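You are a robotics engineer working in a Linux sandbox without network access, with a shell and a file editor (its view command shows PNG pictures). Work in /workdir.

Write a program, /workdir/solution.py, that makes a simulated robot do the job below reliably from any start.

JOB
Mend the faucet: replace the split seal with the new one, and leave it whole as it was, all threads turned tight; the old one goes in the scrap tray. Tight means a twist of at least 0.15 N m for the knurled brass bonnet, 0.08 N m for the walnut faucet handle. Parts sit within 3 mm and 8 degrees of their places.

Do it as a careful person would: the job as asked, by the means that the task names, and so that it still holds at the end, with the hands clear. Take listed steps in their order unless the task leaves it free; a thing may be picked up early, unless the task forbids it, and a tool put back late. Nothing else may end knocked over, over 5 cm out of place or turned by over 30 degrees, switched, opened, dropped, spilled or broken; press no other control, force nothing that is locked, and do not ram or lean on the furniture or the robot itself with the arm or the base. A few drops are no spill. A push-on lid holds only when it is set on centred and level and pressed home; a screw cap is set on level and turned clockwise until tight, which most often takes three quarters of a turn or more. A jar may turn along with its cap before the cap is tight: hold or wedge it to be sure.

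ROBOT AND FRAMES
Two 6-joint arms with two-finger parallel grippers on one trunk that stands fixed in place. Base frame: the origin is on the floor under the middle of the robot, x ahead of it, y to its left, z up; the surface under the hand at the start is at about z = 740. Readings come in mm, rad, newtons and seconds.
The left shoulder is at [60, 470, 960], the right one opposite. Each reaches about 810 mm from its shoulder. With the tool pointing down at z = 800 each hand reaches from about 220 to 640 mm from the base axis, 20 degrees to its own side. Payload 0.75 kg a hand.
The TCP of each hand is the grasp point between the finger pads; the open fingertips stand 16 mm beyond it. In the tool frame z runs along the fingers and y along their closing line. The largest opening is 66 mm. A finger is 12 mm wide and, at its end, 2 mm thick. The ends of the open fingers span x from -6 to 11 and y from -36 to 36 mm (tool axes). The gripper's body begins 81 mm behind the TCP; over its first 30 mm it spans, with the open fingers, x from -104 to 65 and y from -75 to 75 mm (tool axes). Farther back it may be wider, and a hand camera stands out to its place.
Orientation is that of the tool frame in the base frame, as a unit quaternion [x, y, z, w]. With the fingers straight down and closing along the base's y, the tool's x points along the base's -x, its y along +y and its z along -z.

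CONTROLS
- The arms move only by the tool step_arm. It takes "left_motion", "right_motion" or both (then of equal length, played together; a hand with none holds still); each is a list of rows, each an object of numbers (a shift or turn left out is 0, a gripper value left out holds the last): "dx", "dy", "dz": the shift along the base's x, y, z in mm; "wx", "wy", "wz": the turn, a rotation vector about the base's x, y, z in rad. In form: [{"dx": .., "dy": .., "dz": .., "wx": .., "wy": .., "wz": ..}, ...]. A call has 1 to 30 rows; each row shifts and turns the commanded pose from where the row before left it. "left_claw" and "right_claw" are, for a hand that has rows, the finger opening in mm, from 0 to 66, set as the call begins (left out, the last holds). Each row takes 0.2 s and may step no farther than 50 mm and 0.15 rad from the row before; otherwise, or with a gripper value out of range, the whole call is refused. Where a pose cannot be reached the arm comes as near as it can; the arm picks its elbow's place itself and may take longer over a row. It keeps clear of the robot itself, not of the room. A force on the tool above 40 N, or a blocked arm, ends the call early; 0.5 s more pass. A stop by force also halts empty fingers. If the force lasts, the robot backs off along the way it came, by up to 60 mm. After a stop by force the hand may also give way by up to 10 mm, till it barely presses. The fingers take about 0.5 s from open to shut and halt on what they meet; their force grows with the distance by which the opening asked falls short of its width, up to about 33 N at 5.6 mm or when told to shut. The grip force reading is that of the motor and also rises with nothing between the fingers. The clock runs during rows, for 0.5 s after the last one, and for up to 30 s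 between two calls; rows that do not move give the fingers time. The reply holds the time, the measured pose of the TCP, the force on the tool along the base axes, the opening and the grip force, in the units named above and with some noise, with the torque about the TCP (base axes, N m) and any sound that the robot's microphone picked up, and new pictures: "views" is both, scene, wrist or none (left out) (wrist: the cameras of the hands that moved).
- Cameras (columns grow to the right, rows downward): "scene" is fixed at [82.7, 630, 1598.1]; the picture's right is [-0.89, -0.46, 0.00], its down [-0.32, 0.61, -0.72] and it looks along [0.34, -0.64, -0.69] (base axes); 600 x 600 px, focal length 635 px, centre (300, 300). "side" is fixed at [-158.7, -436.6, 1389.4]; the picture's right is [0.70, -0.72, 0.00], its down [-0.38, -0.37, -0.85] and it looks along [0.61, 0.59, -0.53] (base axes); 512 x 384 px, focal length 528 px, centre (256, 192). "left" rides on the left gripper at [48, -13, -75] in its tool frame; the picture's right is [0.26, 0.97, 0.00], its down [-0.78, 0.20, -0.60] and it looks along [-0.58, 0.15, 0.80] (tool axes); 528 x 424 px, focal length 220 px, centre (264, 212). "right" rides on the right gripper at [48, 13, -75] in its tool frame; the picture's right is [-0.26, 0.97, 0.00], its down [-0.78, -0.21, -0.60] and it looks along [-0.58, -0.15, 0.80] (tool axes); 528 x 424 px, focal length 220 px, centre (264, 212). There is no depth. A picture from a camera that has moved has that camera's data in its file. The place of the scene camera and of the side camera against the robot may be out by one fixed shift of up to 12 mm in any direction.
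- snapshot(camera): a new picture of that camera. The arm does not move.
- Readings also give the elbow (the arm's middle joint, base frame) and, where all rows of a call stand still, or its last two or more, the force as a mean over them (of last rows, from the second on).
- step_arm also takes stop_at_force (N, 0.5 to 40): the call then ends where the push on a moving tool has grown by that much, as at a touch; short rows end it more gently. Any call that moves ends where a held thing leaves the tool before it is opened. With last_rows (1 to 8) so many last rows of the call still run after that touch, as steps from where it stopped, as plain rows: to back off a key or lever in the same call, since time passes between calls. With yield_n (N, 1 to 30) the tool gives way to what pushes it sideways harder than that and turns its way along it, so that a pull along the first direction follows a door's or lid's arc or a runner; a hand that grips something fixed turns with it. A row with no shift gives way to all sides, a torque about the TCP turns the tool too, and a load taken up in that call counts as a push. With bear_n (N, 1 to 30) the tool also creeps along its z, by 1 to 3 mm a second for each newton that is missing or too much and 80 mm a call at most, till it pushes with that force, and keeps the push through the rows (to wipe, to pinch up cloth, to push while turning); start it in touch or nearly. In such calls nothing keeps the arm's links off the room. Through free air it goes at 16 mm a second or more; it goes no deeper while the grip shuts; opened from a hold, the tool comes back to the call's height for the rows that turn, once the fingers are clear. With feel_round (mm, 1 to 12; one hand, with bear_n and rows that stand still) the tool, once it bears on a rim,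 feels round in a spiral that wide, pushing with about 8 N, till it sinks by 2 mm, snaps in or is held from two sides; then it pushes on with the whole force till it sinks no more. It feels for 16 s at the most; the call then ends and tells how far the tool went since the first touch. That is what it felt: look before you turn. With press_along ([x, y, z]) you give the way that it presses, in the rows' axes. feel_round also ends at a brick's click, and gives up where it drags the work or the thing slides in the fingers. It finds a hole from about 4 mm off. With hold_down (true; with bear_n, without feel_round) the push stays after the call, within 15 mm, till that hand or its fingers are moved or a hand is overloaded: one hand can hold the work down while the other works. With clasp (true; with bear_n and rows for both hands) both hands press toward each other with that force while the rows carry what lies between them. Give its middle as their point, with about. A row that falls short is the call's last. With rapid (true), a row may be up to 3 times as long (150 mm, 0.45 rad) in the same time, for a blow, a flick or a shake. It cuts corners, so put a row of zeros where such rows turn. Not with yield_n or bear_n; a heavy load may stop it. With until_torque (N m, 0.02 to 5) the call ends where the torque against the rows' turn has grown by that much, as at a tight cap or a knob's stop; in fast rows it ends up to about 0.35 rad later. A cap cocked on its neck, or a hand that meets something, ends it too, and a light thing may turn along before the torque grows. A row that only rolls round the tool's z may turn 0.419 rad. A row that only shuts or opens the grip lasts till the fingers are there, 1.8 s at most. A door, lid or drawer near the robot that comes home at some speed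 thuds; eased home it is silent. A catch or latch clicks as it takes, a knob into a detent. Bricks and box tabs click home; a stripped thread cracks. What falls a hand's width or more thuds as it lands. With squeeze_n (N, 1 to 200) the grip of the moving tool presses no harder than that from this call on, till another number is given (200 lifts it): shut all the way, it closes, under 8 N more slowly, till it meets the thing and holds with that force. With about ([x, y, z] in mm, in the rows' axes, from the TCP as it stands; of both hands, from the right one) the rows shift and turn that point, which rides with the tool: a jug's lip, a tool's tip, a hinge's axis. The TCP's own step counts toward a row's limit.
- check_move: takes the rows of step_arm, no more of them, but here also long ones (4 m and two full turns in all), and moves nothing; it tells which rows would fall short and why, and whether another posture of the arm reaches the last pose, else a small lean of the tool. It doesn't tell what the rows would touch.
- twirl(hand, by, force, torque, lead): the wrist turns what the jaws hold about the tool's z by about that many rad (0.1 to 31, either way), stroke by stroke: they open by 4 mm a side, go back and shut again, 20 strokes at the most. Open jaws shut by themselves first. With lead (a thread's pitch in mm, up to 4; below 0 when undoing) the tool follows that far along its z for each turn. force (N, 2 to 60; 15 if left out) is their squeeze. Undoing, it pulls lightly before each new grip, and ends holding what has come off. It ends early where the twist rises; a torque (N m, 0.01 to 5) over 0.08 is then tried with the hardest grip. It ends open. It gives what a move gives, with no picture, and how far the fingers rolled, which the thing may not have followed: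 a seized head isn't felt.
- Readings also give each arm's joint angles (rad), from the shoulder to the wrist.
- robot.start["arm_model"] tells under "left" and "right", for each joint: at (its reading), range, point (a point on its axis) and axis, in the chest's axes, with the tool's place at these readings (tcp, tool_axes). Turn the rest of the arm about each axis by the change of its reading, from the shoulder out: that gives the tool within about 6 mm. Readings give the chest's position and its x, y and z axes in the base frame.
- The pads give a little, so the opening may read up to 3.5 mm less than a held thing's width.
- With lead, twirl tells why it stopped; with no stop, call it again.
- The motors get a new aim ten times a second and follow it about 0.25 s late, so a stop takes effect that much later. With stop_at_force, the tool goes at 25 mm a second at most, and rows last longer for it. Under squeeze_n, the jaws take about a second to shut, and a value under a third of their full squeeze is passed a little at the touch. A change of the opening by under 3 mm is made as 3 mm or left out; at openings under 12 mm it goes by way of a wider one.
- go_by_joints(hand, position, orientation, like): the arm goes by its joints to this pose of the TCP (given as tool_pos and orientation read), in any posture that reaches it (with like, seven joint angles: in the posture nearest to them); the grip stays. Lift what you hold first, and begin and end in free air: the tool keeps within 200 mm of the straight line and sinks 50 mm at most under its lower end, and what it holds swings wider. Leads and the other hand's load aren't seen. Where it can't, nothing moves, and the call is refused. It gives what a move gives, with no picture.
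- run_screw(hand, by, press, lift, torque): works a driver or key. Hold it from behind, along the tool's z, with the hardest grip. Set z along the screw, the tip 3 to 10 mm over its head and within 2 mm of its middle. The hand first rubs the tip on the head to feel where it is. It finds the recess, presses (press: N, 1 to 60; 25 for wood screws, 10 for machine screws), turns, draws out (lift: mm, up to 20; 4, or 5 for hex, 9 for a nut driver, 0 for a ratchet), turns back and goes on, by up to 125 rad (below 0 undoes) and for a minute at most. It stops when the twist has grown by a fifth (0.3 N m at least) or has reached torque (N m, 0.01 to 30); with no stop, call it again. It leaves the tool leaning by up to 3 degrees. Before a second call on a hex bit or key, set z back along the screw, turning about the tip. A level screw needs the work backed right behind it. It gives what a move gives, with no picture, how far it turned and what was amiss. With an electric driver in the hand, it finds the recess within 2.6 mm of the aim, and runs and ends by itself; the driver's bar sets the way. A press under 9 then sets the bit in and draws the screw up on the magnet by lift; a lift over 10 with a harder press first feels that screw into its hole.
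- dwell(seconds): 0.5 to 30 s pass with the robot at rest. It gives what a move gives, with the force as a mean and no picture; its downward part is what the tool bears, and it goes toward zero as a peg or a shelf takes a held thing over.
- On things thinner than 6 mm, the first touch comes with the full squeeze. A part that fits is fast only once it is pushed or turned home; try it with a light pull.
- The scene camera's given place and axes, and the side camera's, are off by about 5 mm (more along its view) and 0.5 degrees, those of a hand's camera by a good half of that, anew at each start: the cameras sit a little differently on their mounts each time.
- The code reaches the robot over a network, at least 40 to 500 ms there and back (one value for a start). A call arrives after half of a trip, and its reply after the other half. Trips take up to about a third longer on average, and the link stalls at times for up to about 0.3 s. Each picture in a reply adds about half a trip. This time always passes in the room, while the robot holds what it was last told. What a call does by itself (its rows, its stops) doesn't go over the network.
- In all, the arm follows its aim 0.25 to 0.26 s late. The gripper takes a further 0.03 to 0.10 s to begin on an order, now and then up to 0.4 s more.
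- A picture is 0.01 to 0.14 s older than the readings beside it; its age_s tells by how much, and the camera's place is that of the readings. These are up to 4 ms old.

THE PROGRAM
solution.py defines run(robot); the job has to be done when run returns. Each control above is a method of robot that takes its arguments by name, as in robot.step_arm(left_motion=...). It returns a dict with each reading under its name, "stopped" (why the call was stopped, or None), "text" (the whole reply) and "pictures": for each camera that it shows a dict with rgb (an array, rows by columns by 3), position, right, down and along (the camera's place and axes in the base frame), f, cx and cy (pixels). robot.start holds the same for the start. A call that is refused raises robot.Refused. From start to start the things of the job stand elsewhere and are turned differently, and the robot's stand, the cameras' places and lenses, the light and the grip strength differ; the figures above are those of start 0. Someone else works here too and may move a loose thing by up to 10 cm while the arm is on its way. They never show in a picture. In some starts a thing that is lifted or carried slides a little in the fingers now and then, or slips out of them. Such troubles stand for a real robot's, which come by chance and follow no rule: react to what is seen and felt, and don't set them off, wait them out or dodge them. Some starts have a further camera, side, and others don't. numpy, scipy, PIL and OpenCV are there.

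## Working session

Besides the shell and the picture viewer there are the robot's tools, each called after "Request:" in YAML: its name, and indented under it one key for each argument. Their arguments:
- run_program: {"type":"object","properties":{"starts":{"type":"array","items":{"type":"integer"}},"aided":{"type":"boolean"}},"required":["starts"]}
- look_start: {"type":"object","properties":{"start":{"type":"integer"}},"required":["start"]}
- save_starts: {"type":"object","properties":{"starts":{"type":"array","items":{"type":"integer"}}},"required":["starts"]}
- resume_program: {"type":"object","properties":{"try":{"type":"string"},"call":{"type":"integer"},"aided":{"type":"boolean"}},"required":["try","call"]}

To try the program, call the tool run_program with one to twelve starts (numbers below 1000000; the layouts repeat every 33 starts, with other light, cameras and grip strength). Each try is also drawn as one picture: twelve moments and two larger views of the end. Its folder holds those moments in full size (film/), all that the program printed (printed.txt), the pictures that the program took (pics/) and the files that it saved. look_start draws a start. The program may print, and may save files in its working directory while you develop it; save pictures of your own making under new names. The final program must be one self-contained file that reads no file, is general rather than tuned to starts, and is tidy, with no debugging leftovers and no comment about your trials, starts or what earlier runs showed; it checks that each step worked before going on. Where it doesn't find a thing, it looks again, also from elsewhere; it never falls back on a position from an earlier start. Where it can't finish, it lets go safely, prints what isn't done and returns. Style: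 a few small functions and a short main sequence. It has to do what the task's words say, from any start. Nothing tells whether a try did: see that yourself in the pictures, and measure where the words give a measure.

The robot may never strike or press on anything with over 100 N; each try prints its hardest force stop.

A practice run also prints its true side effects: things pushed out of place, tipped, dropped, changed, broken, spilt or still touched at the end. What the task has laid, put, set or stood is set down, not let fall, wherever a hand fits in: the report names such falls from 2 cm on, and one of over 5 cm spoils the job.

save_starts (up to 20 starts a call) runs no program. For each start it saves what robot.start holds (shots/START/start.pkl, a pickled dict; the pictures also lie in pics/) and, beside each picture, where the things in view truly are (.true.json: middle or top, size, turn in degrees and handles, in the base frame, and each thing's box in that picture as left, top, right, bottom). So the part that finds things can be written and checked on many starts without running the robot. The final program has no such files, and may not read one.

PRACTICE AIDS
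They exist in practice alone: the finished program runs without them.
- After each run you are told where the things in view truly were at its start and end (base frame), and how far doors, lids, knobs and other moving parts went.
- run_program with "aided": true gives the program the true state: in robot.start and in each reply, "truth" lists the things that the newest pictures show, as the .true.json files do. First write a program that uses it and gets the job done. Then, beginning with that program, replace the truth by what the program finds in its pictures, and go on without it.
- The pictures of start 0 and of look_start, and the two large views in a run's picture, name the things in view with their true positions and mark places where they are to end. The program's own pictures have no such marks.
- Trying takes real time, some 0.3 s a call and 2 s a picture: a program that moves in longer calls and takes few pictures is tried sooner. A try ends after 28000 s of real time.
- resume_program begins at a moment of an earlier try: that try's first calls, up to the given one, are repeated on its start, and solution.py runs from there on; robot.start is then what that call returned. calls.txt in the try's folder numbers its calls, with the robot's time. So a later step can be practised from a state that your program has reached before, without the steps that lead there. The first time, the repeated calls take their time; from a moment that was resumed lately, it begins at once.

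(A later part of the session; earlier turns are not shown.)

Request:
run_program:
  starts: [6,4,9]
  aided: true

```text
start 6: the program ran to its end; ended at 1147 s after 728 calls; force stops 0; side effects: none; picture: runs/023_start6/film.png
truly, at the start (base frame, mm): new seal middle [278.0, -106.0, 744.0], turned -47.0 degrees; knurled brass bonnet middle [370.0, 60.0, 845.0], turned -90.0 degrees; walnut faucet handle middle [370.0, 60.0, 908.0], turned -90.0 degrees; scrap top [385.0, -91.0, 744.0], turned 134.0 degrees; peg board middle [313.0, 290.0, 751.0], turned -118.0 degrees; scrap tray middle [385.0, -91.0, 753.0], turned 134.0 degrees
truly, at the end (base frame, mm): new seal middle [370.0, 60.0, 845.0], turned 8.0 degrees; knurled brass bonnet middle [370.0, 60.0, 846.0], turned 109.0 degrees; walnut faucet handle middle [370.0, 60.0, 908.0], turned 82.0 degrees; split seal middle [382.0, -86.0, 748.0], turned 42.0 degrees; scrap top [388.0, -89.0, 744.0], turned 134.0 degrees; peg board middle [313.0, 290.0, 751.0], turned -118.0 degrees
Trying again: the handle sticks on the stem
Trying again: the handle sticks on the stem
Trying again: the handle sticks on the stem
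Trying again: the bonnet sticks on the stem
Trying again: the bonnet sticks on the stem
Trying again: the bonnet sticks on the stem
The faucet is mended.
cpu 42 s, 79 views

start 4: the program ran to its end; ended at 350 s after 219 calls; force stops 0; side effects: none; picture: runs/023_start4/film.png
truly, at the start (base frame, mm): new seal middle [357.0, -34.0, 744.0], turned 86.0 degrees; knurled brass bonnet middle [470.0, 60.0, 845.0], turned -90.0 degrees; walnut faucet handle middle [470.0, 60.0, 908.0], turned -90.0 degrees; scrap top [526.0, -136.0, 744.0], turned -131.0 degrees; peg board middle [414.0, 261.0, 751.0], turned -62.0 degrees; scrap tray middle [526.0, -136.0, 753.0], turned -131.0 degrees
truly, at the end (base frame, mm): new seal middle [357.0, -34.0, 744.0], turned 86.0 degrees; knurled brass bonnet middle [470.0, 60.0, 845.0], turned -90.0 degrees; walnut faucet handle middle [470.0, 60.0, 912.0], turned 49.0 degrees; scrap top [526.0, -136.0, 744.0], turned -131.0 degrees; scrap tray middle [526.0, -136.0, 753.0], turned -131.0 degrees; peg board middle [414.0, 261.0, 751.0], turned -62.0 degrees; leaflet middle [786.0, 37.0, 873.0], turned -91.0 degrees
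Trying again: the handle sticks on the stem
Trying again: the handle sticks on the stem
Trying again: the handle sticks on the stem
Trying again: the handle sticks on the stem
Trying again: the handle sticks on the stem
Trying again: the handle sticks on the stem
Traceback (most recent call last):
  File "solution.py", line 1304, in run
    try: _run(Proxy(robot))
         ~~~~^^^^^^^^^^^^^^
  File "solution.py", line 1265, in run
    persist(job, step, part)
    ~~~~~~~^^^^^^^^^^^^^^^^^
  File "solution.py", line 1254, in persist
    raise Trouble("giving up on the " + part.name)
<run_path>.Trouble: giving up on the handle

cpu 8 s, 14 views

start 9: the program ran to its end; ended at 1032 s after 664 calls; force stops 0; side effects: none; picture: runs/023_start9/film.png
truly, at the start (base frame, mm): new seal middle [348.0, 183.0, 744.0], turned -139.0 degrees; knurled brass bonnet middle [470.0, 210.0, 845.0], turned -90.0 degrees; walnut faucet handle middle [470.0, 210.0, 908.0], turned -90.0 degrees; scrap top [392.0, 63.0, 744.0], turned -96.0 degrees; peg board middle [336.0, 393.0, 751.0], turned -68.0 degrees; leaflet middle [665.0, 293.0, 873.0], turned -92.0 degrees; scrap tray middle [392.0, 63.0, 753.0], turned -96.0 degrees
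truly, at the end (base frame, mm): new seal middle [470.0, 209.0, 845.0], turned -73.0 degrees; knurled brass bonnet middle [470.0, 210.0, 846.0], turned 101.0 degrees; walnut faucet handle middle [470.0, 210.0, 908.0], turned 71.0 degrees; split seal middle [393.0, 59.0, 748.0], turned -65.0 degrees; scrap top [392.0, 63.0, 744.0], turned -96.0 degrees; peg board middle [336.0, 393.0, 751.0], turned -68.0 degrees
Trying again: the left arm was stopped (stopped in row 2 (left hand): the held thing left the tool; the commanded pose is now the measured one)
Trying again: the handle sticks on the stem
Trying again: the handle sticks on the stem
Trying again: the bonnet sticks on the stem
Trying again: the bonnet sticks on the stem
Trying again: the bonnet sticks on the stem
The faucet is mended.
cpu 38 s, 62 views
```

```bash
cd /workdir; sed -n '/## take handle/,$p' runs/023_start4/notes.txt | grep -v "approach\|plate\|errors\|view" | cut -c1-210 | head -90
```

```text
18 ## take handle t=29
18 stance 0.35 0.80
19 claw 49.00 200 w 49.00 0.10 moved [-0.   0.   0.5]
20 move l [  0.    0.  160.    0.    0.3] miss [ 0.8 -0.7  0.2] way [0.  0.6 1.  0.  0.  1. ] dq [-1.8 -0.9  2.   4.4 -6.2 -7.1] Fz 4.60 tw -0.00 w 49.00
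21 on stem handle [55.5 54.3 35.2] [ -0.6   0.2 126.2] thought 126 truly [  0.   0. 126.]
22 move l [  0.    0.  135.   -0.8   0.3] miss [ 1.1 -0.3  1.7] way [0. 1. 0. 1. 1. 0.] dq [-3.4 -0.5 -3.5  5.8  0.8 -0.3] Fz -4.10 tw 0.00 w 49.00
26 claw 0 200 w 29.90 26.80 moved [-1.5 -0.2  0.6]
26 grip handle point [23.6  0.  71.7] wanted [24.4  0.  71.2] truly [  0.   0. 126.]
27 move l [  0.    0.  126.   -0.8   0.3] miss [ 1.2 -0.2 -0.1] way [1.  0.5 0.1 0.  1.  1. ] dq [  0.2  -4.2   8.5  -1.9 -11.9   1.2] Fz -3.60 tw 0.00 w 29.90
28 move l [  0.    0.  126.4   0.8   0.3] miss [ 1.  -0.   0.3] way [1. 1. 0. 0. 1. 1.] dq [-1.1  0.2 -1.  -0.1 -2.  -7.6] Fz -1.00 tw 0.07 w 29.90
28 stroke handle -0.80 0.81 height 126.41 truly [  0.   0. 127.]
29 move l [  0.    0.  126.1   0.8   0.3] miss [ 1.1  0.  -0.1] way [0.9 1.  0.  0.1 1.  1. ] dq [-1.4  3.5 -5.9  0.3  2.3 -3. ] Fz -0.40 tw 0.04 w 29.90
31 claw 49.00 200 w 49.00 0.10 moved [ 0.1 -0.   0. ]
32 move l [ -1.1  -0.  135.2   0.8   0.3] miss [ 2.5 -0.2  2.4] way [1. 0. 0. 1. 1. 0.] dq [ 0.4 -1.6 -2.7 -8.  -2.6  1.9] Fz -6.10 tw 0.02 w 49.00
33 move l [  0.    0.  135.4  -0.8   0.3] miss [2.2 0.3 0.7] way [0. 1. 0. 1. 1. 0.] dq [ -3.4   6.4 -13.4   0.4   7.4   2.1] Fz -3.40 tw -0.03 w 49.00
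43 claw 0 200 w 29.50 27.30 moved [-0.4 -0.5  0.7]
43 grip handle point [26.2  0.  71.8] wanted [24.7  0.  71.1] truly [  0.   0. 127.]
44 move l [  0.    0.  137.4  -0.8   0.3] miss [ 1.4 -1.8 10. ] way [1.  0.4 0.  0.  1.  1. ] dq [ -4.8  -6.6 -18.   11.7  13.9   0.4] Fz -17.70 tw -0.05 w 29.50
45 move l [  0.    0.  137.8   0.8   0.3] miss [ 2.9 -0.5 10.1] way [1. 1. 0. 0. 1. 1.] dq [  1.5  -9.6 -13.2  -9.5   8.8  -3.3] Fz -11.00 tw 0.05 w 29.50
45 stroke handle -0.80 0.81 height 126.82 truly [  0.   0. 127.]
46 move l [  0.    0.  142.8   0.8   0.3] miss [ 3.5 -1.  14.8] way [1.  0.8 0.  1.  1.  0. ] dq [  1.  -19.8  -9.4  -9.1   4.3  -8.1] Fz -18.80 tw 0.04 w 29.50
46 WIGGLE
47 move l [  1.4  -0.4 142.8   0.6   0.3] miss [ 4.5 -1.8 14.7] way [0. 0. 1. 1. 0. 0.] dq [ -1.3 -22.2  -4.4  -6.   -4.6   0.4] Fz -2.50 tw -0.07 w 29.50
48 move l [  1.4  -0.4 147.8   0.6   0.3] miss [ 5.7 -2.4 17.8] way [0. 0. 0. 1. 1. 0.] dq [ -0.1 -22.  -13.7 -10.3   0.6   1. ] Fz -21.00 tw -0.03 w 29.90
48 WIGGLE
49 move l [  3.1  -1.2 147.8   0.4   0.3] miss [ 7.2 -3.4 17.3] way [0. 0. 1. 1. 0. 0.] dq [ -2.1 -25.6  -4.3  -7.9 -15.3   2.5] Fz -3.60 tw -0.03 w 29.50
49 WIGGLE
50 move l [  3.1  -1.2 147.8   0.2   0.3] miss [ 6.9 -4.  17.3] way [0. 0. 1. 1. 0. 0.] dq [ -3.6 -28.2   0.6  -1.7 -21.    2.1] Fz -5.10 tw -0.04 w 29.50
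50 WIGGLE
51 move l [  3.1  -1.2 147.8   0.    0.3] miss [ 6.6 -3.9 17.5] way [0. 0. 1. 1. 0. 0.] dq [ -4.6 -25.4  -5.5   3.4 -14.3  -6.4] Fz -3.40 tw -0.04 w 29.50
51 TROUBLE the handle sticks on the stem truly [  0.   0. 127.]
53 claw 41.50 200 w 41.80 0.10 moved [-1.6 -0.7  0. ]
54 move l [ -3.5   2.7 160.3   0.    0.3] miss [1.5 1.1 1.6] way [0.1 0.  0.  1.  1.  0. ] dq [-3.2 -3.7  1.9 -0.2 -2.1  2.2] Fz -7.00 tw 0.01 w 41.80
54 ## take handle t=88
54 stance 0.35 0.80
55 claw 49.00 200 w 48.60 0.00 moved [-0.6  0.5  1. ]
56 move l [  0.    0.  160.    0.    0.3] miss [1.1 4.  0.9] way [0. 0. 1. 1. 0. 0.] dq [ -4.3 -11.   16.1  -4.   -6.8  -0.2] Fz 2.50 tw 0.06 w 48.60
57 on stem handle [56.5 56.7 41.1] [  4.2  -1.7 127.2] thought 126.82 truly [  0.   0. 127.]
58 move l [  0.    0.  135.8  -0.8   0.3] miss [1.2 0.1 0.8] way [0. 1. 0. 1. 1. 0.] dq [ 0.   0.2 -3.3 -3.8 -0.2  6.3] Fz -3.70 tw 0.03 w 48.60
68 claw 0 200 w 29.90 26.80 moved [-1.3 -0.3  0. ]
68 grip handle point [25.8  0.  72. ] wanted [24.7  0.  71.1] truly [  0.   0. 127.]
69 move l [  0.    0.  126.8  -0.8   0.3] miss [ 0.7 -0.   0.1] way [1. 1. 0. 0. 1. 1.] dq [-0.9  2.5 -4.8 -0.   2.4  0.7] Fz 3.40 tw 0.01 w 29.90
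70 move l [  0.    0.  127.2   0.8   0.3] miss [0.9 0.3 0.3] way [1. 1. 0. 0. 1. 1.] dq [-0.7  4.3 -8.7 -1.1  6.  -6.6] Fz -0.60 tw 0.04 w 29.90
70 stroke handle -0.80 0.81 height 127.23 truly [  0.   0. 127.]
71 move l [  0.    0.  126.9   0.8   0.3] miss [1.  0.3 0.1] way [1. 1. 0. 0. 1. 1.] dq [-0.5  1.9 -3.1 -1.8  0.4 -9.7] Fz -0.50 tw 0.05 w 29.90
73 claw 49.00 200 w 49.00 0.10 moved [-0.3  0.1  0. ]
74 move l [ -1.   -0.3 135.8   0.8   0.3] miss [ 2.5 -1.1  5.3] way [1.  0.6 0.  0.6 1.  0. ] dq [ -0.5  -0.4 -15.4  -3.1   7.3  -1.4] Fz -5.20 tw -0.00 w 49.00
75 move l [  0.    0.  136.2  -0.8   0.3] miss [2.  1.  0.3] way [0. 1. 0. 1. 1. 0.] dq [-4.3  3.8 -7.5  1.3  4.4 -1.2] Fz -5.10 tw 0.03 w 49.00
79 claw 0 200 w 29.50 27.10 moved [-0.2 -0.1 -0.1]
79 grip handle point [25.3  0.  71.9] wanted [24.5  0.  71.2] truly [  0.   0. 127.]
80 move l [  0.    0.  138.2  -0.8   0.3] miss [ 1.6 -1.6 10.6] way [1.  0.7 0.  0.  1.  1. ] dq [ -4.2 -14.8  -5.2   9.7   2.4   4. ] Fz -16.20 tw -0.11 w 29.50
81 move l [  0.    0.  138.6   0.8   0.3] miss [ 2.4 -0.7 10.3] way [1. 1. 0. 0. 1. 1.] dq [  1.7 -10.3 -12.7  -7.5   8.4 -13.5] Fz -11.40 tw 0.12 w 29.50
81 stroke handle -0.80 0.81 height 127.64 truly [  0.   0. 128.]
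82 move l [  0.    0.  143.6   0.8   0.3] miss [ 3.5 -1.2 14.4] way [1.  0.8 0.  1.  1.  0. ] dq [  1.4 -19.4  -8.5 -10.2   3.1  -5. ] Fz -18.00 tw 0.02 w 29.90
82 WIGGLE
83 move l [  1.4  -0.5 143.6   0.6   0.3] miss [ 4.1 -2.  14.4] way [0. 0. 1. 1. 0. 0.] dq [ -3.  -19.3  -9.5   0.   -0.2  -3.2] Fz -3.20 tw -0.01 w 29.90
84 move l [  1.4  -0.5 148.6   0.6   0.3] miss [ 5.1 -2.2 18.9] way [0. 0. 0. 1. 1. 0.] dq [ -2.  -18.6 -24.9  -3.9  12.8  -4.5] Fz -19.30 tw 0.03 w 29.90
84 WIGGLE
85 move l [  2.9  -1.2 148.6   0.4   0.3] miss [ 6.5 -3.5 17.7] way [0. 0. 1. 1. 0. 0.] dq [ -3.6 -27.2  -3.4  -2.5 -14.7  -0.5] Fz -3.40 tw -0.02 w 29.50
85 WIGGLE
86 move l [  2.9  -1.2 148.6   0.2   0.3] miss [ 6.4 -3.6 17.7] way [0. 0. 1. 1. 0. 0.] dq [ -3.9 -27.2  -3.2   0.5 -15.2  -5.2] Fz -3.40 tw 0.03 w 29.50
86 WIGGLE
87 move l [  2.9  -1.2 148.6   0.    0.3] miss [ 6.2 -3.8 17.3] way [0. 0. 1. 1. 0. 0.] dq [ -4.7 -21.5 -12.8   4.8  -5.9  -9. ] Fz -3.90 tw -0.01 w 29.50
87 TROUBLE the handle sticks on the stem truly [  0.   0. 128.]
89 claw 41.50 200 w 41.80 0.00 moved [-1.   0.8 -0.2]
90 move l [ -3.3   2.6 161.3   0.    0.3] miss [ 0.9 -1.1  5.2] way [0.1 0.  0.  1.  1.  0. ] dq [-0.9 -5.5 -6.3  2.2  2.5  1.3] Fz -7.00 tw 0.05 w 41.80
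90 ## take handle t=144
90 stance 0.35 0.80
91 claw 49.00 200 w 48.60 0.00 moved [ 0.2 -1.1  2.1]
92 move l [  0.    0.  160.    0.    0.3] miss [1.6 2.2 4.8] way [0. 0. 1. 1. 0. 0.] dq [-2.6 -5.3 -6.7 -4.6 10.3  1.5] Fz 1.70 tw -0.07 w 48.60
93 on stem handle [56.2 58.6 38.3] [  3.7  -2.9 128.4] thought 127.64 truly [  0.   0. 128.]
94 move l [  0.    0.  136.6  -0.8   0.3] miss [4.  0.1 1. ] way [0. 1. 0. 1. 1. 0.] dq [ -4.6   8.2 -17.3  -0.2   5.9  -3.2] Fz -3.40 tw -0.02 w 48.60
104 claw 0 200 w 29.90 27.20 moved [-1.2 -0.6 -0.1]
104 grip handle point [26.2  0.  71.7] wanted [24.8  0.  71.1] truly [  0.   0. 128.]
105 move l [  0.    0.  127.6  -0.8   0.3] miss [ 0.5 -0.   0.1] way [1.  0.9 0.  0.  1.  0.8] dq [-0.5  1.6 -3.2 -0.2  1.4  0.5] Fz 0.20 tw 0.04 w 29.90
106 move l [  0.    0.  128.    0.8   0.3] miss [1.  0.3 0.2] way [1. 1. 0. 0. 1. 1.] dq [-0.1  0.   0.  -3.2 -2.  -5.7] Fz 0.40 tw 0.10 w 29.90
106 stroke handle -0.80 0.81 height 128.05 truly [  0.   0. 128.]
107 move l [  0.    0.  127.8   0.8   0.3] miss [1.1 0.3 0.1] way [0. 1. 0. 1. 1. 1.] dq [-0.4 -0.4  1.4 -3.1 -3.7 -6. ] Fz 0.00 tw -0.06 w 29.90
109 claw 49.00 200 w 49.00 0.10 moved [-0.3 -0.4 -0. ]
110 move l [ -1.1  -0.3 136.8   0.8   0.3] miss [ 2.8 -1.3  2.3] way [1.  0.3 0.  1.  1.  0. ] dq [-1.2 -0.  -6.  -2.8 -4.3 -0.9] Fz -6.00 tw 0.00 w 49.00
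111 move l [  0.    0.  137.   -0.8   0.3] miss [2.5 1.  2.7] way [0. 1. 0. 1. 1. 0.] dq [-4.9 -0.3 -7.6  1.4  4.3  1.6] Fz -2.90 tw 0.10 w 49.00
115 claw 0 200 w 29.50 26.70 moved [-1.6 -0.5 -0.2]
115 grip handle point [25.1  0.  69.7] wanted [24.7  0.  71.1] truly [  0.   0. 128.]
116 move l [  0.    0.  139.   -0.8   0.3] miss [ 1.6 -1.3 10.3] way [1.  0.6 0.  0.  1.  1. ] dq [ -2.5  -5.6 -22.1   4.   17.7   5.5] Fz -17.10 tw -0.04 w 29.90
117 move l [  0.    0.  139.5   0.8   0.3] miss [ 2.6 -0.6  9.8] way [1. 1. 0. 0. 1. 1.] dq [ -0.4  -9.2 -13.7  -4.3   8.9  -8.3] Fz -11.20 tw 0.06 w 29.50
117 stroke handle -0.80 0.81 height 128.46 truly [  0.   0. 128.]
118 move l [  0.    0.  144.5   0.8   0.3] miss [ 3.1 -1.  14.6] way [1.  0.8 0.  1.  1.  0. ] dq [ -1.1 -16.3 -16.2  -3.   10.5 -12.7] Fz -17.20 tw 0.04 w 29.50
118 WIGGLE
119 move l [  1.3  -0.4 144.5   0.6   0.3] miss [ 4.2 -1.6 14.5] way [0. 0. 1. 1. 0. 0.] dq [ -2.8 -20.2  -8.2  -1.4  -0.7  -6.9] Fz -3.70 tw 0.01 w 29.50
120 move l [  1.3  -0.4 149.5   0.6   0.3] miss [ 5.3 -2.  18.8] way [0. 0. 0. 1. 1. 0.] dq [ -1.5 -21.7 -18.4  -6.4   7.2  -2.7] Fz -21.40 tw 0.04 w 29.50
```

```bash
cd /workdir && cat > dev/nt.sh <<'EOF'
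#!/bin/bash
# dev/nt.sh run 'from' 'to' [extra grep -v]
sed -n "/## $2/,/## $3/p" runs/$1/notes.txt | grep -v "plate\|errors\|view ${4}" | sed 's/way \[[^]]*\] //; s/dq \[[^]]*\] //; s/  */ /g; s/\[ /[/g' | cut -c1-170
EOF
chmod +x dev/nt.sh; grep "##" runs/023_start6/notes.txt | tr '\n' ';' | cut -c1-1500; echo; dev/nt.sh 023_start6 'take friction' 'discard' | head -120
```

```text
0 ## survey t=0;18 ## take handle t=26;50 ## take handle t=84;85 ## take handle t=144;120 ## take handle t=205;146 ## set handle t=250;158 ## take bonnet t=265;191 ## take bonnet t=324;224 ## take bonnet t=382;257 ## take bonnet t=440;289 ## set bonnet t=491;301 ## take friction ring t=505;326 ## set friction ring t=531;339 ## take split seal t=547;363 ## set split seal t=576;379 ## survey t=603;393 ## pick split seal t=625;413 ## discard t=649;428 ## pick new seal t=668;442 ## set new seal t=686;456 ## pick new seal t=709;470 ## put new seal t=728;492 ## on new seal t=753;493 ## pick friction ring t=753;507 ## put friction ring t=771;533 ## on friction ring t=800;534 ## pick bonnet t=800;548 ## put bonnet t=816;568 ## screw bonnet t=837;635 ## on bonnet t=967;636 ## pick handle t=967;647 ## put handle t=981;658 ## screw handle t=994;726 ## on handle t=1141;728 ## end t=1147;

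301 ## take friction ring t=505
301 stance 0 1.60
302 claw 37.40 200 w 37.40 0.00 moved [-0.3 0.1 0.5]
303 move l [0. 0. 154. 0. 0.] miss [1.3 -1.5 1.4] Fz 3.30 tw 0.05 w 37.40
304 on stem friction ring [50.8 54.6 43. 42.6 36.3] [-0.7 0.3 111.2] thought 109 truly [0. 0. 109.]
305 move l [0. 0. 118. 0. 0.] miss [-0.5 0.4 1.6] Fz 5.20 tw 0.03 w 37.40
308 approach 1 [0 0 109 0 0] first [0.1 -0. 0.4] miss [0.2 -0.2 1.5] trim [1.7 -1.9 2.7 0.3 0.5 1.4] t 514.80
311 approach 2 [0 0 109 0 0] first [-0.2 -0.4 0.1] miss [0.2 -0.2 0.7] trim [1.7 -2.2 1.8 0.3 1.2 1.3] t 517.30
314 approach 3 [0 0 109 0 0] first [0.2 0.2 -1.6] miss [0.1 0.3 -0.7] trim [1.5 -1.7 2.4 0.3 0.5 1.2] t 519.70
316 claw 0 20 w 18.60 17.70 moved [-0.1 -0. -0. ]
316 grip friction ring point [3.6 0. 19.5] wanted [3.5 0. 18.8] truly [0. 0. 109.]
317 move l [0. 0. 114.9 0. 0. ] miss [1.1 -0.2 3.1] Fz -8.50 tw -0.05 w 18.60
318 move l [0.4 -0.1 119.9 0. 0. ] miss [1.5 -0. 2. ] Fz -7.50 tw -0.05 w 18.60
319 move l [0.9 -0. 124.9 0. 0. ] miss [2. 0.1 3.4] Fz -8.60 tw -0.04 w 18.60
320 move l [1.3 0. 129.9 0. 0. ] miss [2.4 -0.2 3.3] Fz -8.10 tw -0.01 w 18.60
321 move l [1.7 -0.1 134.9 0. 0. ] miss [2.4 0.3 2.8] Fz -7.30 tw -0.00 w 18.60
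322 move l [2. 0.1 139.9 0. 0. ] miss [3. -0.1 2.1] Fz -8.00 tw 0.00 w 18.60
323 move l [2.4 -0. 144.9 0. 0. ] miss [3.5 -0.3 2.7] Fz -7.40 tw 0.03 w 18.60
324 move l [2.9 -0.1 149.9 0. 0. ] miss [3.3 0.4 2.8] Fz -7.00 tw 0.03 w 18.60
325 move l [3. 0.1 154.9 0. 0. ] miss [3.4 1.1 3.1] Fz -7.50 tw 0.03 w 18.60
326 hold friction ring stay 0.53 [-0.2 0.3 -0.8] lean -0.24 at [-0.2 -0.2 151. ] truly [1. 0. 152.] tilt 1
326 hold friction ring moved 0.53 [0.3 0.3 -1.5] lean -1.54 at [0.1 -0.6 150.3] truly [1. 0. 152.] tilt 1
326 ## set friction ring t=531
327 move l [-150. 84. 110. -2.1 0. ] miss [-1.2 0.1 -2.9] Fz 4.50 tw 0.00 w 18.60
328 hold friction ring stay 0.61 [0.3 0.3 0.4] lean -0.05 at [-149. 83.5 113.6] truly [-148. 84. 114.] tilt 1
328 hold friction ring moved 0.61 [0.4 0.3 0.4] lean 0.27 at [-149. 83.4 113.5] truly [-148. 84. 114.] tilt 1
328 free 1.00
329 move l [-150. 84. 30. -2.1 0. ] miss [-1.2 -1.4 -3.6] Fz 5.20 tw 0.07 w 18.30
330 hold friction ring stay 0.55 [0. 0.3 -0.8] lean 0.24 at [-148.6 84.9 32.6] truly [-148. 86. 35.]
330 hold friction ring moved 0.56 [0. 0.4 -0.6] lean -3.56 at [-148.6 84.8 32.7] truly [-148. 86. 35.]
330 free 0.74
333 approach 1 [-150. 84. 7. -2.1 0. ] first [-1.3 2.1 -2. ] miss [-0.8 0.6 -1.5] trim [2. 0.1 3.8 0.4 -1.8 1.6] t 542.00
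334 move l [-150. 84. -2. -2.1 0. ] miss [-0.3 -0.5 -1. ] Fz 3.60 tw 0.07 w 18.30
335 move l [-150. 84. -5. -2.1 0. ] miss [-0.4 -0.7 -3. ] Fz 10.70 tw 0.08 w 18.30
335 set friction ring [-149.6 84.7 -2. -2.1 -0. ] truly [-150. 85. 0.]
337 claw 37.40 200 w 37.40 0.00 moved [-0.7 0.6 -0.1]
338 move l [-149.6 84.7 46. -2.1 -0. ] miss [1.7 0.4 -3.5] Fz -8.90 tw -0.05 w 37.40
339 find friction ring guess [-150. 84.] score 0.69 [-149.4 84.6 0. ] truly [-149. 85. 0.]
339 ## take split seal t=547
339 stance 0 1.60
340 claw 37.40 200 w 37.40 0.00 moved [0. 0. 0.]
341 move l [0. 0. 145. 0. 0.] miss [1.6 1. 1.3] Fz 3.90 tw -0.01 w 37.40
342 on stem split seal [49.9 49.1 40.7 36.9 35.2 34.1] [0.3 -0.2 99.9] thought 100 truly [1. 0. 100.]
343 move l [0. 0. 109. 0. 0.] miss [0.9 1.3 1.7] Fz 3.10 tw 0.05 w 37.40
346 approach 1 [0 0 100 0 0] first [-0. 0.3 0.5] miss [-0.2 0.1 1.4] trim [2.1 -1.6 3.9 0.4 -0.5 1.6] t 559.50
349 approach 2 [0 0 100 0 0] first [0.2 0.2 -1.1] miss [0.7 -0.5 0.1] trim [1.9 -0.6 2.1 0.4 -0.4 1.4] t 561.90
351 claw 0 8 w 19.10 6.40 moved [0. 0. 0.]
351 grip split seal point [2.7 0. 18.2] wanted [3.5 0. 18.3] truly [0. 0. 100.]
352 move l [0. 0. 106.1 0. -0. ] miss [1.3 -0.8 3.1] Fz -8.50 tw 0.00 w 18.80
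353 move l [0.5 -0.3 111.1 0. -0. ] miss [1.7 -1.6 3.3] Fz -7.40 tw 0.02 w 18.60
354 move l [1. -0.8 116.1 0. -0. ] miss [1.5 -1.4 2.9] Fz -7.30 tw 0.01 w 18.60
355 move l [1.2 -1.1 121.1 0. -0. ] miss [1.8 -1.6 3.7] Fz -7.60 tw 0.05 w 18.60
356 move l [1.5 -1.3 126.1 0. -0. ] miss [2.4 -1.3 4.2] Fz -7.40 tw 0.00 w 18.60
357 move l [1.8 -1.3 131.1 0. -0. ] miss [2.6 -0.9 4. ] Fz -7.80 tw 0.03 w 18.60
358 move l [2.1 -1.1 136.1 0. -0. ] miss [3. -1.2 4.1] Fz -7.40 tw 0.04 w 18.60
359 move l [2.5 -1.2 141.1 0. -0. ] miss [3.3 -0.9 5. ] Fz -9.10 tw 0.06 w 18.60
360 move l [2.8 -1. 146.1 0. -0. ] miss [1.9 -0.2 2.4] Fz -6.80 tw -0.04 w 18.60
361 move l [2.4 -0.7 151.1 0. -0. ] miss [2. -0.7 2.4] Fz -6.80 tw -0.01 w 18.60
362 move l [2.3 -0.7 156.1 0. -0. ] miss [2.3 -1.7 2.8] Fz -7.80 tw -0.02 w 18.60
363 hold split seal stay 0.63 [0.9 -0. -0.9] lean -0.06 at [0.3 0.1 152.6] truly [1. 1. 153.]
363 hold split seal moved 0.67 [1.8 0.1 -1.9] lean -2.46 at [0.9 -0.6 151.5] truly [1. 1. 153.]
363 ## set split seal t=576
365 move l [-138. -84. 110. -1.8 -0. ] miss [0.7 -2.3 1.2] Fz 3.70 tw 0.03 w 18.60
366 hold split seal stay 0.59 [0.1 -0.2 -1.1] lean -0.75 at [-138.4 -81.4 107.8] truly [-138. -81. 109.] tilt 1
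366 hold split seal moved 0.62 [1. -0. -1.7] lean -6.16 at [-139.3 -81.7 107.3] truly [-138. -81. 109.] tilt 1
366 free 1.00
367 move l [-138. -84. 30. -1.8 -0. ] miss [0.2 -0.4 1.5] Fz 3.60 tw -0.02 w 18.60
368 hold split seal stay 0.63 [0.3 -0.1 -0.9] lean -0.72 at [-138.3 -83.3 27.6] truly [-138. -83. 30.] tilt 1
368 hold split seal moved 0.66 [1.1 0. -1. ] lean -6.43 at [-139.1 -83.5 27.5] truly [-138. -83. 30.] tilt 1
368 free 0.68
371 approach 1 [-138. -84. 7. -1.8 -0. ] first [-0.2 0.2 -0.9] miss [0.5 0.1 0.5] trim [1.4 -1. 1.8 0.3 0. 1. ] t 589.60
372 move l [-138. -84. -2. -1.8 -0. ] miss [-0.6 1.3 -1.1] Fz 3.50 tw 0.02 w 18.60
373 move l [-138. -84. -5. -1.8 -0. ] miss [-0.5 1.1 -2.9] Fz 5.60 tw 0.03 w 18.60
373 set split seal [-137.5 -85.1 -2.1 -1.7 -0. ] truly [-137. -85. 0.] tilt 1
375 claw 37.40 200 w 37.70 0.10 moved [-0.5 1.3 -2.6]
376 move l [-137.5 -85.1 45.9 -1.7 -0. ] miss [1.2 -2.3 2.9] Fz -7.20 tw 0.03 w 37.70
377 find split seal guess [-138. -84.] score 0.59 [-137. -84.3 0. ] truly [-137. -84. 0.]
379 move l [-112.6 342.7 300. 0. 0. ] miss [3.6 -0.3 -4.2] Fz -3.60 tw -0.03 w 37.70
379 ## survey t=603
380 move r [-55.4 -110.9 254. 0.9 0. ] miss [2.3 1.7 0.4] Fz -5.70 tw 0.01 w 66.10
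382 move r [-91.2 -70.7 254. -0.9 0. ] miss [-1.6 -1.6 0.5] Fz -0.20 tw 0.02 w 66.10
384 move r [-6.1 -146.7 254. -1.8 0. ] miss [-0.3 -0. -0.1] Fz 3.30 tw -0.00 w 66.10
386 move r [-10.6 -133.2 244. 0. 0.3] miss [0.8 -1.1 -1.2] Fz 2.00 tw 0.05 w 66.10
388 move r [-37.4 -186.9 154. 0.3 0. ] miss [-0.5 -1. -1.2] Fz 3.60 tw -0.08 w 66.10
390 move r [-126.9 -142.3 154. -0.3 0. ] miss [1.2 -2.2 0.1] Fz -1.80 tw -0.02 w 66.10
392 move r [-68.8 -137.8 244. 0. -0.1] miss [2.8 0.6 2.6] Fz -5.70 tw 0.01 w 66.10
393 fingers [1.1 0.2 1.7] 80
393 ## pick split seal t=625
394 claw 37.40 200 w 37.10 0.10 moved [0.1 0. 0. ]
395 move r [-137. -84.3 50. 1.4 0.4] miss [0.3 -2.2 -0.9] Fz 4.10 tw 0.00 w 37.10
396 find split seal guess [-137. -84.3] score 0.61 [-137.1 -84.6 0. ] truly [-137. -84. 0.]
397 move r [-137.1 -84.6 9. 1.4 0.4] miss [-0.4 -1.2 -0.2] Fz 4.40 tw 0.10 w 37.10
400 approach 1 [-137.1 -84.6 0. 1.4 0.4] first [-1.9 -1. -1.6] miss [-1.6 -1.3 -1. ] trim [1.2 -0.6 3.7 0.6 -1.5 -0.4] t 636.30
403 approach 2 [-137.1 -84.6 0. 1.4 0.4] first [-0.9 -0.6 -1.1] miss [-0.8 -0.6 -0.6] trim [1.7 -0.6 5.3 0.9 -2.3 -0.6] t 638.70
406 approach 3 [-137.1 -84.6 0. 1.4 0.4] first [-0.8 -0.3 -0.6] miss [0.2 1. 1.4] trim [1.9 -1.4 3.4 0.7 -1. 0.5] t 641.20
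409 approach 4 [-137.1 -84.6 0. 1.4 0.4] first [-0.7 -0.8 -1.1] miss [-0.2 0.4 0.5] trim [2.4 -1.9 3. 0.8 -0.6 1. ] t 643.70
410 find split seal guess [-137.1 -84.6] score 0.69 [-136.8 -84.6 0. ] truly [-137. -84. 0.]
411 claw 0 8 w 16.80 5.50 moved [-0. 1.1 0.2]
411 grip split seal point [6.3 0. 18.8] wanted [6. 0. 19.3] truly [-137. -83. 0.]
412 move r [-136.1 -84. 31.5 1.4 0.4] miss [1.8 1.1 1.9] Fz -8.10 tw -0.09 w 16.80
413 hold split seal stay 0.64 [1.2 -0.2 -0.9] lean 0.01 at [-138.7 -84. 28.8] truly [-138. -84. 30.] tilt 1
413 hold split seal moved 0.66 [2.9 -0.4 -2.4] lean -0.28 at [-140.1 -82.9 27.4] truly [-138. -84. 30.] tilt 1
413 ## discard t=649
```

```bash
cd /workdir && dev/nt.sh 023_start6 'pick new seal t=709' 'screw bonnet' | head -130
```

```text
456 ## pick new seal t=709
457 claw 37.40 200 w 37.70 0.10 moved [0. 0.1 0.4]
458 move l [-101.6 -93.2 50. 0.7 0. ] miss [-1.8 -0.5 -1.1] Fz 4.00 tw -0.01 w 37.70
459 find new seal guess [-101.6 -93.2] score 0.75 [-101.9 -93. 0. ] truly [-102. -93. 0.]
460 move l [-101.9 -93. 9. 0.7 0. ] miss [-1.6 -2. -0.3] Fz 3.90 tw -0.06 w 37.70
463 approach 1 [-101.9 -93. 0. 0.7 0. ] first [0.1 0.3 -0.5] miss [1. -0.4 -0.8] trim [0.6 0.8 -0.2 0.1 -0.7 0.5] t 720.30
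466 approach 2 [-101.9 -93. 0. 0.7 0. ] first [-1.1 0.8 -0.6] miss [-0.7 0.3 0.8] trim [1.2 -0.8 1.4 0.2 -0. 0.8] t 722.80
467 find new seal guess [-101.9 -93. ] score 0.70 [-102.6 -92.8 0. ] truly [-102. -93. 0.]
468 claw 0 8 w 17.10 5.50 moved [0.1 0. -0. ]
468 grip new seal point [5.1 -0. 16.9] wanted [3.5 0. 17.7] truly [-102. -93. 0.]
469 move l [-102.2 -93.1 31.4 0.7 0. ] miss [0.3 -1.2 3.8] Fz -7.40 tw 0.04 w 17.10
470 hold new seal stay 0.64 [0.6 0. -1.5] lean -0.01 at [-102. -92.1 26.3] truly [-102. -92. 28.] tilt 1
470 hold new seal moved 0.66 [1.4 0.1 -0.8] lean -13.48 at [-101.3 -92.5 27. ] truly [-102. -92. 28.] tilt 1
470 ## put new seal t=728
471 move l [0. 0. 156. 0. 0.] miss [-0.6 0.9 -1.8] Fz 2.90 tw 0.01 w 17.10
472 hold new seal stay 0.67 [0.5 0.1 -1. ] lean -0.04 at [0.8 -1. 156.7] truly [1. -1. 158.]
472 hold new seal moved 0.68 [1.3 0.2 -1.7] lean -4.36 at [1.4 -1.6 156. ] truly [1. -1. 158.]
473 move l [0. 0. 155. 0. 0.] miss [-0.1 0.3 1. ] Fz 2.00 tw -0.05 w 17.10
476 approach 1 [0. 0. 146. 0. 0.] first [-0.4 0.1 -0.5] miss [-0.2 0. -0.1] trim [1.3 -0.9 1.9 0.3 -0.1 1. ] t 736.00
477 hold new seal stay 0.66 [0.4 0.1 -0.6] lean -0.45 at [0.4 0.1 145.4] truly [1. 1. 148.]
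477 hold new seal moved 0.69 [1.3 0.3 -1.4] lean -4.74 at [1.1 -0.6 144.5] truly [1. 1. 148.]
478 move l [0. 0. 141. 0. 0.] miss [-0. 1. 0.9] Fz 5.40 tw 0.01 w 17.10
479 move l [-0. 0.4 136. 0. 0. ] miss [0.3 0.7 0.1] Fz 5.50 tw -0.01 w 17.40
480 move l [0.1 0.5 131. 0. 0. ] miss [0.9 0.8 -1.6] Fz 5.70 tw 0.02 w 18.60
481 move l [0.4 0.6 126. 0. 0. ] miss [0.9 0.8 -0.6] Fz 4.30 tw -0.01 w 18.60
482 move l [0.6 0.7 121. 0. 0. ] miss [0.9 1. -0.7] Fz 4.80 tw 0.05 w 18.60
483 move l [0.7 0.8 116. 0. 0. ] miss [0.9 1.2 -0.6] Fz 4.30 tw 0.03 w 18.60
484 move l [0.8 1. 111. 0. 0. ] miss [1.1 1.1 -0.3] Fz 4.60 tw -0.02 w 18.60
485 move l [0.9 1. 106. 0. 0. ] miss [1.3 1.4 -0.6] Fz 4.20 tw -0.01 w 18.60
486 move l [1.1 1.2 101. 0. 0. ] miss [1.3 1.5 0.1] Fz 5.70 tw 0.03 w 18.60
487 move l [0. 0. 106. 0. 0.] miss [1.1 -0. 4.6] Fz -9.90 tw 0.03 w 18.60
487 WIGGLE
488 move l [0.4 -0. 106. -0.2 0. ] miss [0.3 0.6 1.7] Fz -0.90 tw 0.05 w 18.60
489 move l [0. 0. 101. -0.2 0. ] miss [0.6 -0.1 2.9] Fz 1.50 tw 0.04 w 18.60
491 claw 37.40 200 w 37.70 0.00 moved [-1.1 1.2 -1.8]
492 move l [-0.6 0.1 146. -0.2 0. ] miss [1.6 -0.7 1.7] Fz -7.50 tw -0.01 w 37.70
492 ## on new seal t=753
493 on stem new seal [60.2 59.8 55.1 37. 36.2 31. ] [-1. -0.1 96.4] thought 100 truly [0. 1. 100.]
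493 ## pick friction ring t=753
494 claw 37.40 200 w 37.70 0.00 moved [0. 0. 0.]
495 move l [-149.4 84.6 50. -2.1 0. ] miss [0.1 0.2 -2. ] Fz 4.20 tw -0.06 w 37.70
496 find friction ring guess [-149.4 84.6] score 0.69 [-149.1 84.4 0. ] truly [-149. 85. 0.]
497 move l [-149.1 84.4 9. -2.1 0. ] miss [-0.7 0.7 -3. ] Fz 3.80 tw 0.03 w 37.70
500 approach 1 [-149.1 84.4 0. -2.1 0. ] first [-1.5 1.9 -1.9] miss [-1.4 2.3 -1.4] trim [1.4 -1. 6.8 0.2 -2.9 1.3] t 764.20
503 approach 2 [-149.1 84.4 0. -2.1 0. ] first [-0.5 0.4 -0.9] miss [-0.1 -0.1 -0.6] trim [1.6 -0. 6.7 0.3 -3.7 1.4] t 766.70
504 find friction ring guess [-149.1 84.4] score 0.64 [-148.6 84.9 0. ] truly [-149. 85. 0.]
505 claw 0 20 w 18.30 16.00 moved [0.6 -0.3 0. ]
505 grip friction ring point [3.2 -0. 19.4] wanted [3.5 0. 18.8] truly [-150. 85. 0.]
506 move l [-148.8 84.1 30.3 -2.1 -0. ] miss [1. 1.1 0.2] Fz -8.40 tw -0.07 w 18.30
507 hold friction ring stay 0.57 [0.4 0.1 -0.6] lean -0.30 at [-150.1 83.1 29.3] truly [-150. 84. 30.]
507 hold friction ring moved 0.58 [1.3 0.3 -1.6] lean -3.22 at [-150.9 83.1 28.4] truly [-150. 84. 30.]
507 ## put friction ring t=771
508 move l [0. 0. 156. 0. -0.] miss [3. 0.3 3.1] Fz 3.50 tw -0.05 w 18.30
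509 hold friction ring stay 0.54 [0.2 0.3 -0.4] lean 0.10 at [-2.9 -0.5 152.4] truly [-2. -1. 153.] tilt 1
509 hold friction ring moved 0.54 [0.1 0.3 -0.5] lean 1.71 at [-2.9 -0.5 152.2] truly [-2. -1. 153.] tilt 1
510 move l [0. 0. 155. 0. -0.] miss [2.5 0.1 2.6] Fz 3.00 tw -0.03 w 18.30
513 approach 1 [0. 0. 146. 0. -0.] first [0.5 -0.2 1.3] miss [1.3 -0.6 4.1] trim [1. -1.6 1.4 0.1 0.2 0.6] t 781.10
516 approach 2 [0. 0. 146. 0. -0.] first [-0.6 -0. -1.5] miss [-0.1 -0.2 -0.1] trim [1.3 -1.4 1.2 0.2 0. 0.8] t 783.50
517 hold friction ring stay 0.56 [0.2 0.3 -0.4] lean 0.08 at [0.5 0.4 145.7] truly [1. 1. 147.]
517 hold friction ring moved 0.56 [0.4 0.4 -0.8] lean 0.18 at [0.6 0.3 145.4] truly [1. 1. 147.]
518 move l [0. 0. 142. 0. -0.] miss [0.1 0.1 0.3] Fz 4.60 tw -0.00 w 18.30
519 move l [0.1 0. 137. 0. -0. ] miss [-0.6 1. -2.1] Fz 8.40 tw 0.00 w 18.30
520 move l [-0.2 0.4 132. 0. -0. ] miss [-0.1 0.7 -0.4] Fz 4.60 tw -0.03 w 18.30
521 move l [-0.1 0.5 127. 0. -0. ] miss [-0. 0.8 -0.7] Fz 4.90 tw 0.01 w 18.30
522 move l [-0.1 0.6 122. 0. -0. ] miss [0.3 0.7 -0.7] Fz 4.50 tw -0.04 w 18.30
523 move l [0.1 0.7 117. 0. -0. ] miss [0.4 0.5 -0.3] Fz 3.20 tw 0.04 w 18.30
524 move l [0.2 0.6 112. 0. -0. ] miss [0.6 0.8 -1.6] Fz 5.60 tw 0.04 w 18.30
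525 move l [0.3 0.7 107. 0. -0. ] miss [0.5 0.5 -2. ] Fz 5.10 tw 0.02 w 18.30
526 move l [0. 0. 112. 0. -0.] miss [0.6 -0.3 2.6] Fz -6.80 tw 0.00 w 18.30
527 move l [0.2 -0.1 117. 0. -0. ] miss [0.8 0.1 3.5] Fz -8.00 tw 0.03 w 18.30
528 move l [0. 0. 112. 0. -0.] miss [0.2 1. -0.5] Fz 2.70 tw -0.01 w 18.30
529 move l [0.1 0.4 107. 0. -0. ] miss [0. 1.3 -1.8] Fz 6.80 tw -0.02 w 18.30
530 move l [0.1 0.8 102. 0. -0. ] miss [0.3 1.5 -5.5] Fz 11.20 tw 0.04 w 18.30
532 claw 37.40 200 w 37.40 0.10 moved [0. 0. 0.]
533 move l [-0.2 -0.7 155.6 0. 0. ] miss [1.5 -1.3 1.8] Fz -6.60 tw 0.01 w 37.40
533 ## on friction ring t=800
534 on stem friction ring [49.8 50.4 41.8 42.2 40.8] [-0.9 0.1 111.5] thought 109 truly [0. 0. 109.]
534 ## pick bonnet t=800
535 claw 49.20 200 w 49.30 0.10 moved [0.3 -0.1 1.6]
536 move l [-0.6 131.2 50. 0. 0. ] miss [-0.5 -0.4 -2.2] Fz 3.10 tw 0.13 w 49.30
537 find bonnet guess [-0.6 131.2] score 0.63 [-0.6 131.6 0. ] truly [0. 131. 0.]
538 move l [-0.6 131.6 9. 0. 0. ] miss [-0.6 1. -1.5] Fz 4.40 tw -0.06 w 49.30
541 approach 1 [-0.6 131.6 0. 0. 0. ] first [-1.5 1.2 -2.3] miss [-1. 1. -1.1] trim [1.1 -1.2 3.8 0.1 -1.6 0.8] t 809.80
544 approach 2 [-0.6 131.6 0. 0. 0. ] first [-0.7 0.9 -1.1] miss [0.3 0.6 -0.4] trim [0.3 -0.7 4. -0.3 -2.2 0.3] t 812.30
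545 find bonnet guess [-0.6 131.6] score 0.59 [-0.5 131.6 0. ] truly [0. 131. 0.]
546 claw 0 200 w 31.30 26.70 moved [0.2 0.1 -0. ]
546 grip bonnet point [0.7 0. 23.4] wanted [0.5 0. 23. ] truly [-1. 131. 0.]
547 move l [-0.1 130.8 30.7 0. 0. ] miss [2.6 0.2 1.1] Fz -8.60 tw -0.05 w 31.30
548 hold bonnet stay 0.58 [0.4 0.1 -0.5] lean -0.21 at [-2.4 130.4 29.1] truly [-2. 131. 29.]
548 hold bonnet moved 0.58 [1.3 0.1 -1.3] lean -0.61 at [-1.8 129.8 28.2] truly [-2. 131. 29.]
548 ## put bonnet t=816
549 move l [0. 0. 156. 0. 0.] miss [3.3 -2.4 5.7] Fz 0.20 tw -0.02 w 31.30
550 hold bonnet stay 0.61 [0.5 -0.1 -0.4] lean -0.51 at [-3.3 1.9 150.1] truly [-3. 3. 150.] tilt 1
550 hold bonnet moved 0.61 [0.8 -0. -0.5] lean -1.00 at [-3.1 1.8 150. ] truly [-3. 3. 150.] tilt 1
551 move l [0. 0. 132. 0. 0.] miss [0.7 -0.5 3. ] Fz 4.60 tw -0.00 w 31.30
554 approach 1 [0. 0. 123. 0. 0.] first [-1.1 -0.8 1.2] miss [-0.3 -0.7 2.3] trim [1.1 -2.3 2.3 -0.1 0.1 0.8] t 824.40
557 approach 2 [0. 0. 123. 0. 0.] first [-0.3 -0.3 -0.5] miss [0.1 -0.6 1.2] trim [1.4 -2.6 0.4 -0.1 1.2 0.9] t 827.00
560 approach 3 [0. 0. 123. 0. 0.] first [-0.2 -0.1 -1.6] miss [0.2 -0.1 -1. ] trim [1.3 -1.5 0.4 -0.1 0.3 0.9] t 829.50
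561 hold bonnet stay 0.59 [-0.2 0. 0. ] lean -0.31 at [-0.4 0.5 123.8] truly [0. 1. 125.]
561 hold bonnet moved 0.59 [0. 0. 0.2] lean -0.98 at [-0.3 0.3 124. ] truly [0. 1. 125.]
562 move l [0. 0. 119.6 0. 0. ] miss [-1.2 0. 0.4] Fz 4.00 tw 0.01 w 31.30
563 move l [-0.5 0. 114.6 0. 0. ] miss [-0.4 -0. 0.8] Fz 4.10 tw 0.01 w 31.30
564 move l [-0.4 -0. 109.6 0. 0. ] miss [-0.7 0.1 -0.3] Fz 4.30 tw 0.03 w 31.30
565 move l [-0.5 0. 104.6 0. 0. ] miss [-1.1 0.3 0.1] Fz 3.90 tw -0.04 w 31.30
566 move l [-0.8 0.1 99.6 0. 0. ] miss [-1.5 0.4 1. ] Fz 3.90 tw 0.03 w 31.30
567 move l [-1. 0.2 94.6 0. 0. ] miss [-1.1 1.1 0.7] Fz 3.30 tw -0.04 w 31.30
568 move l [0. 0. 89.6 0. 0. ] miss [-0.2 1. -4.2] Fz 12.60 tw -0.04 w 31.30
568 ## screw bonnet t=837
```

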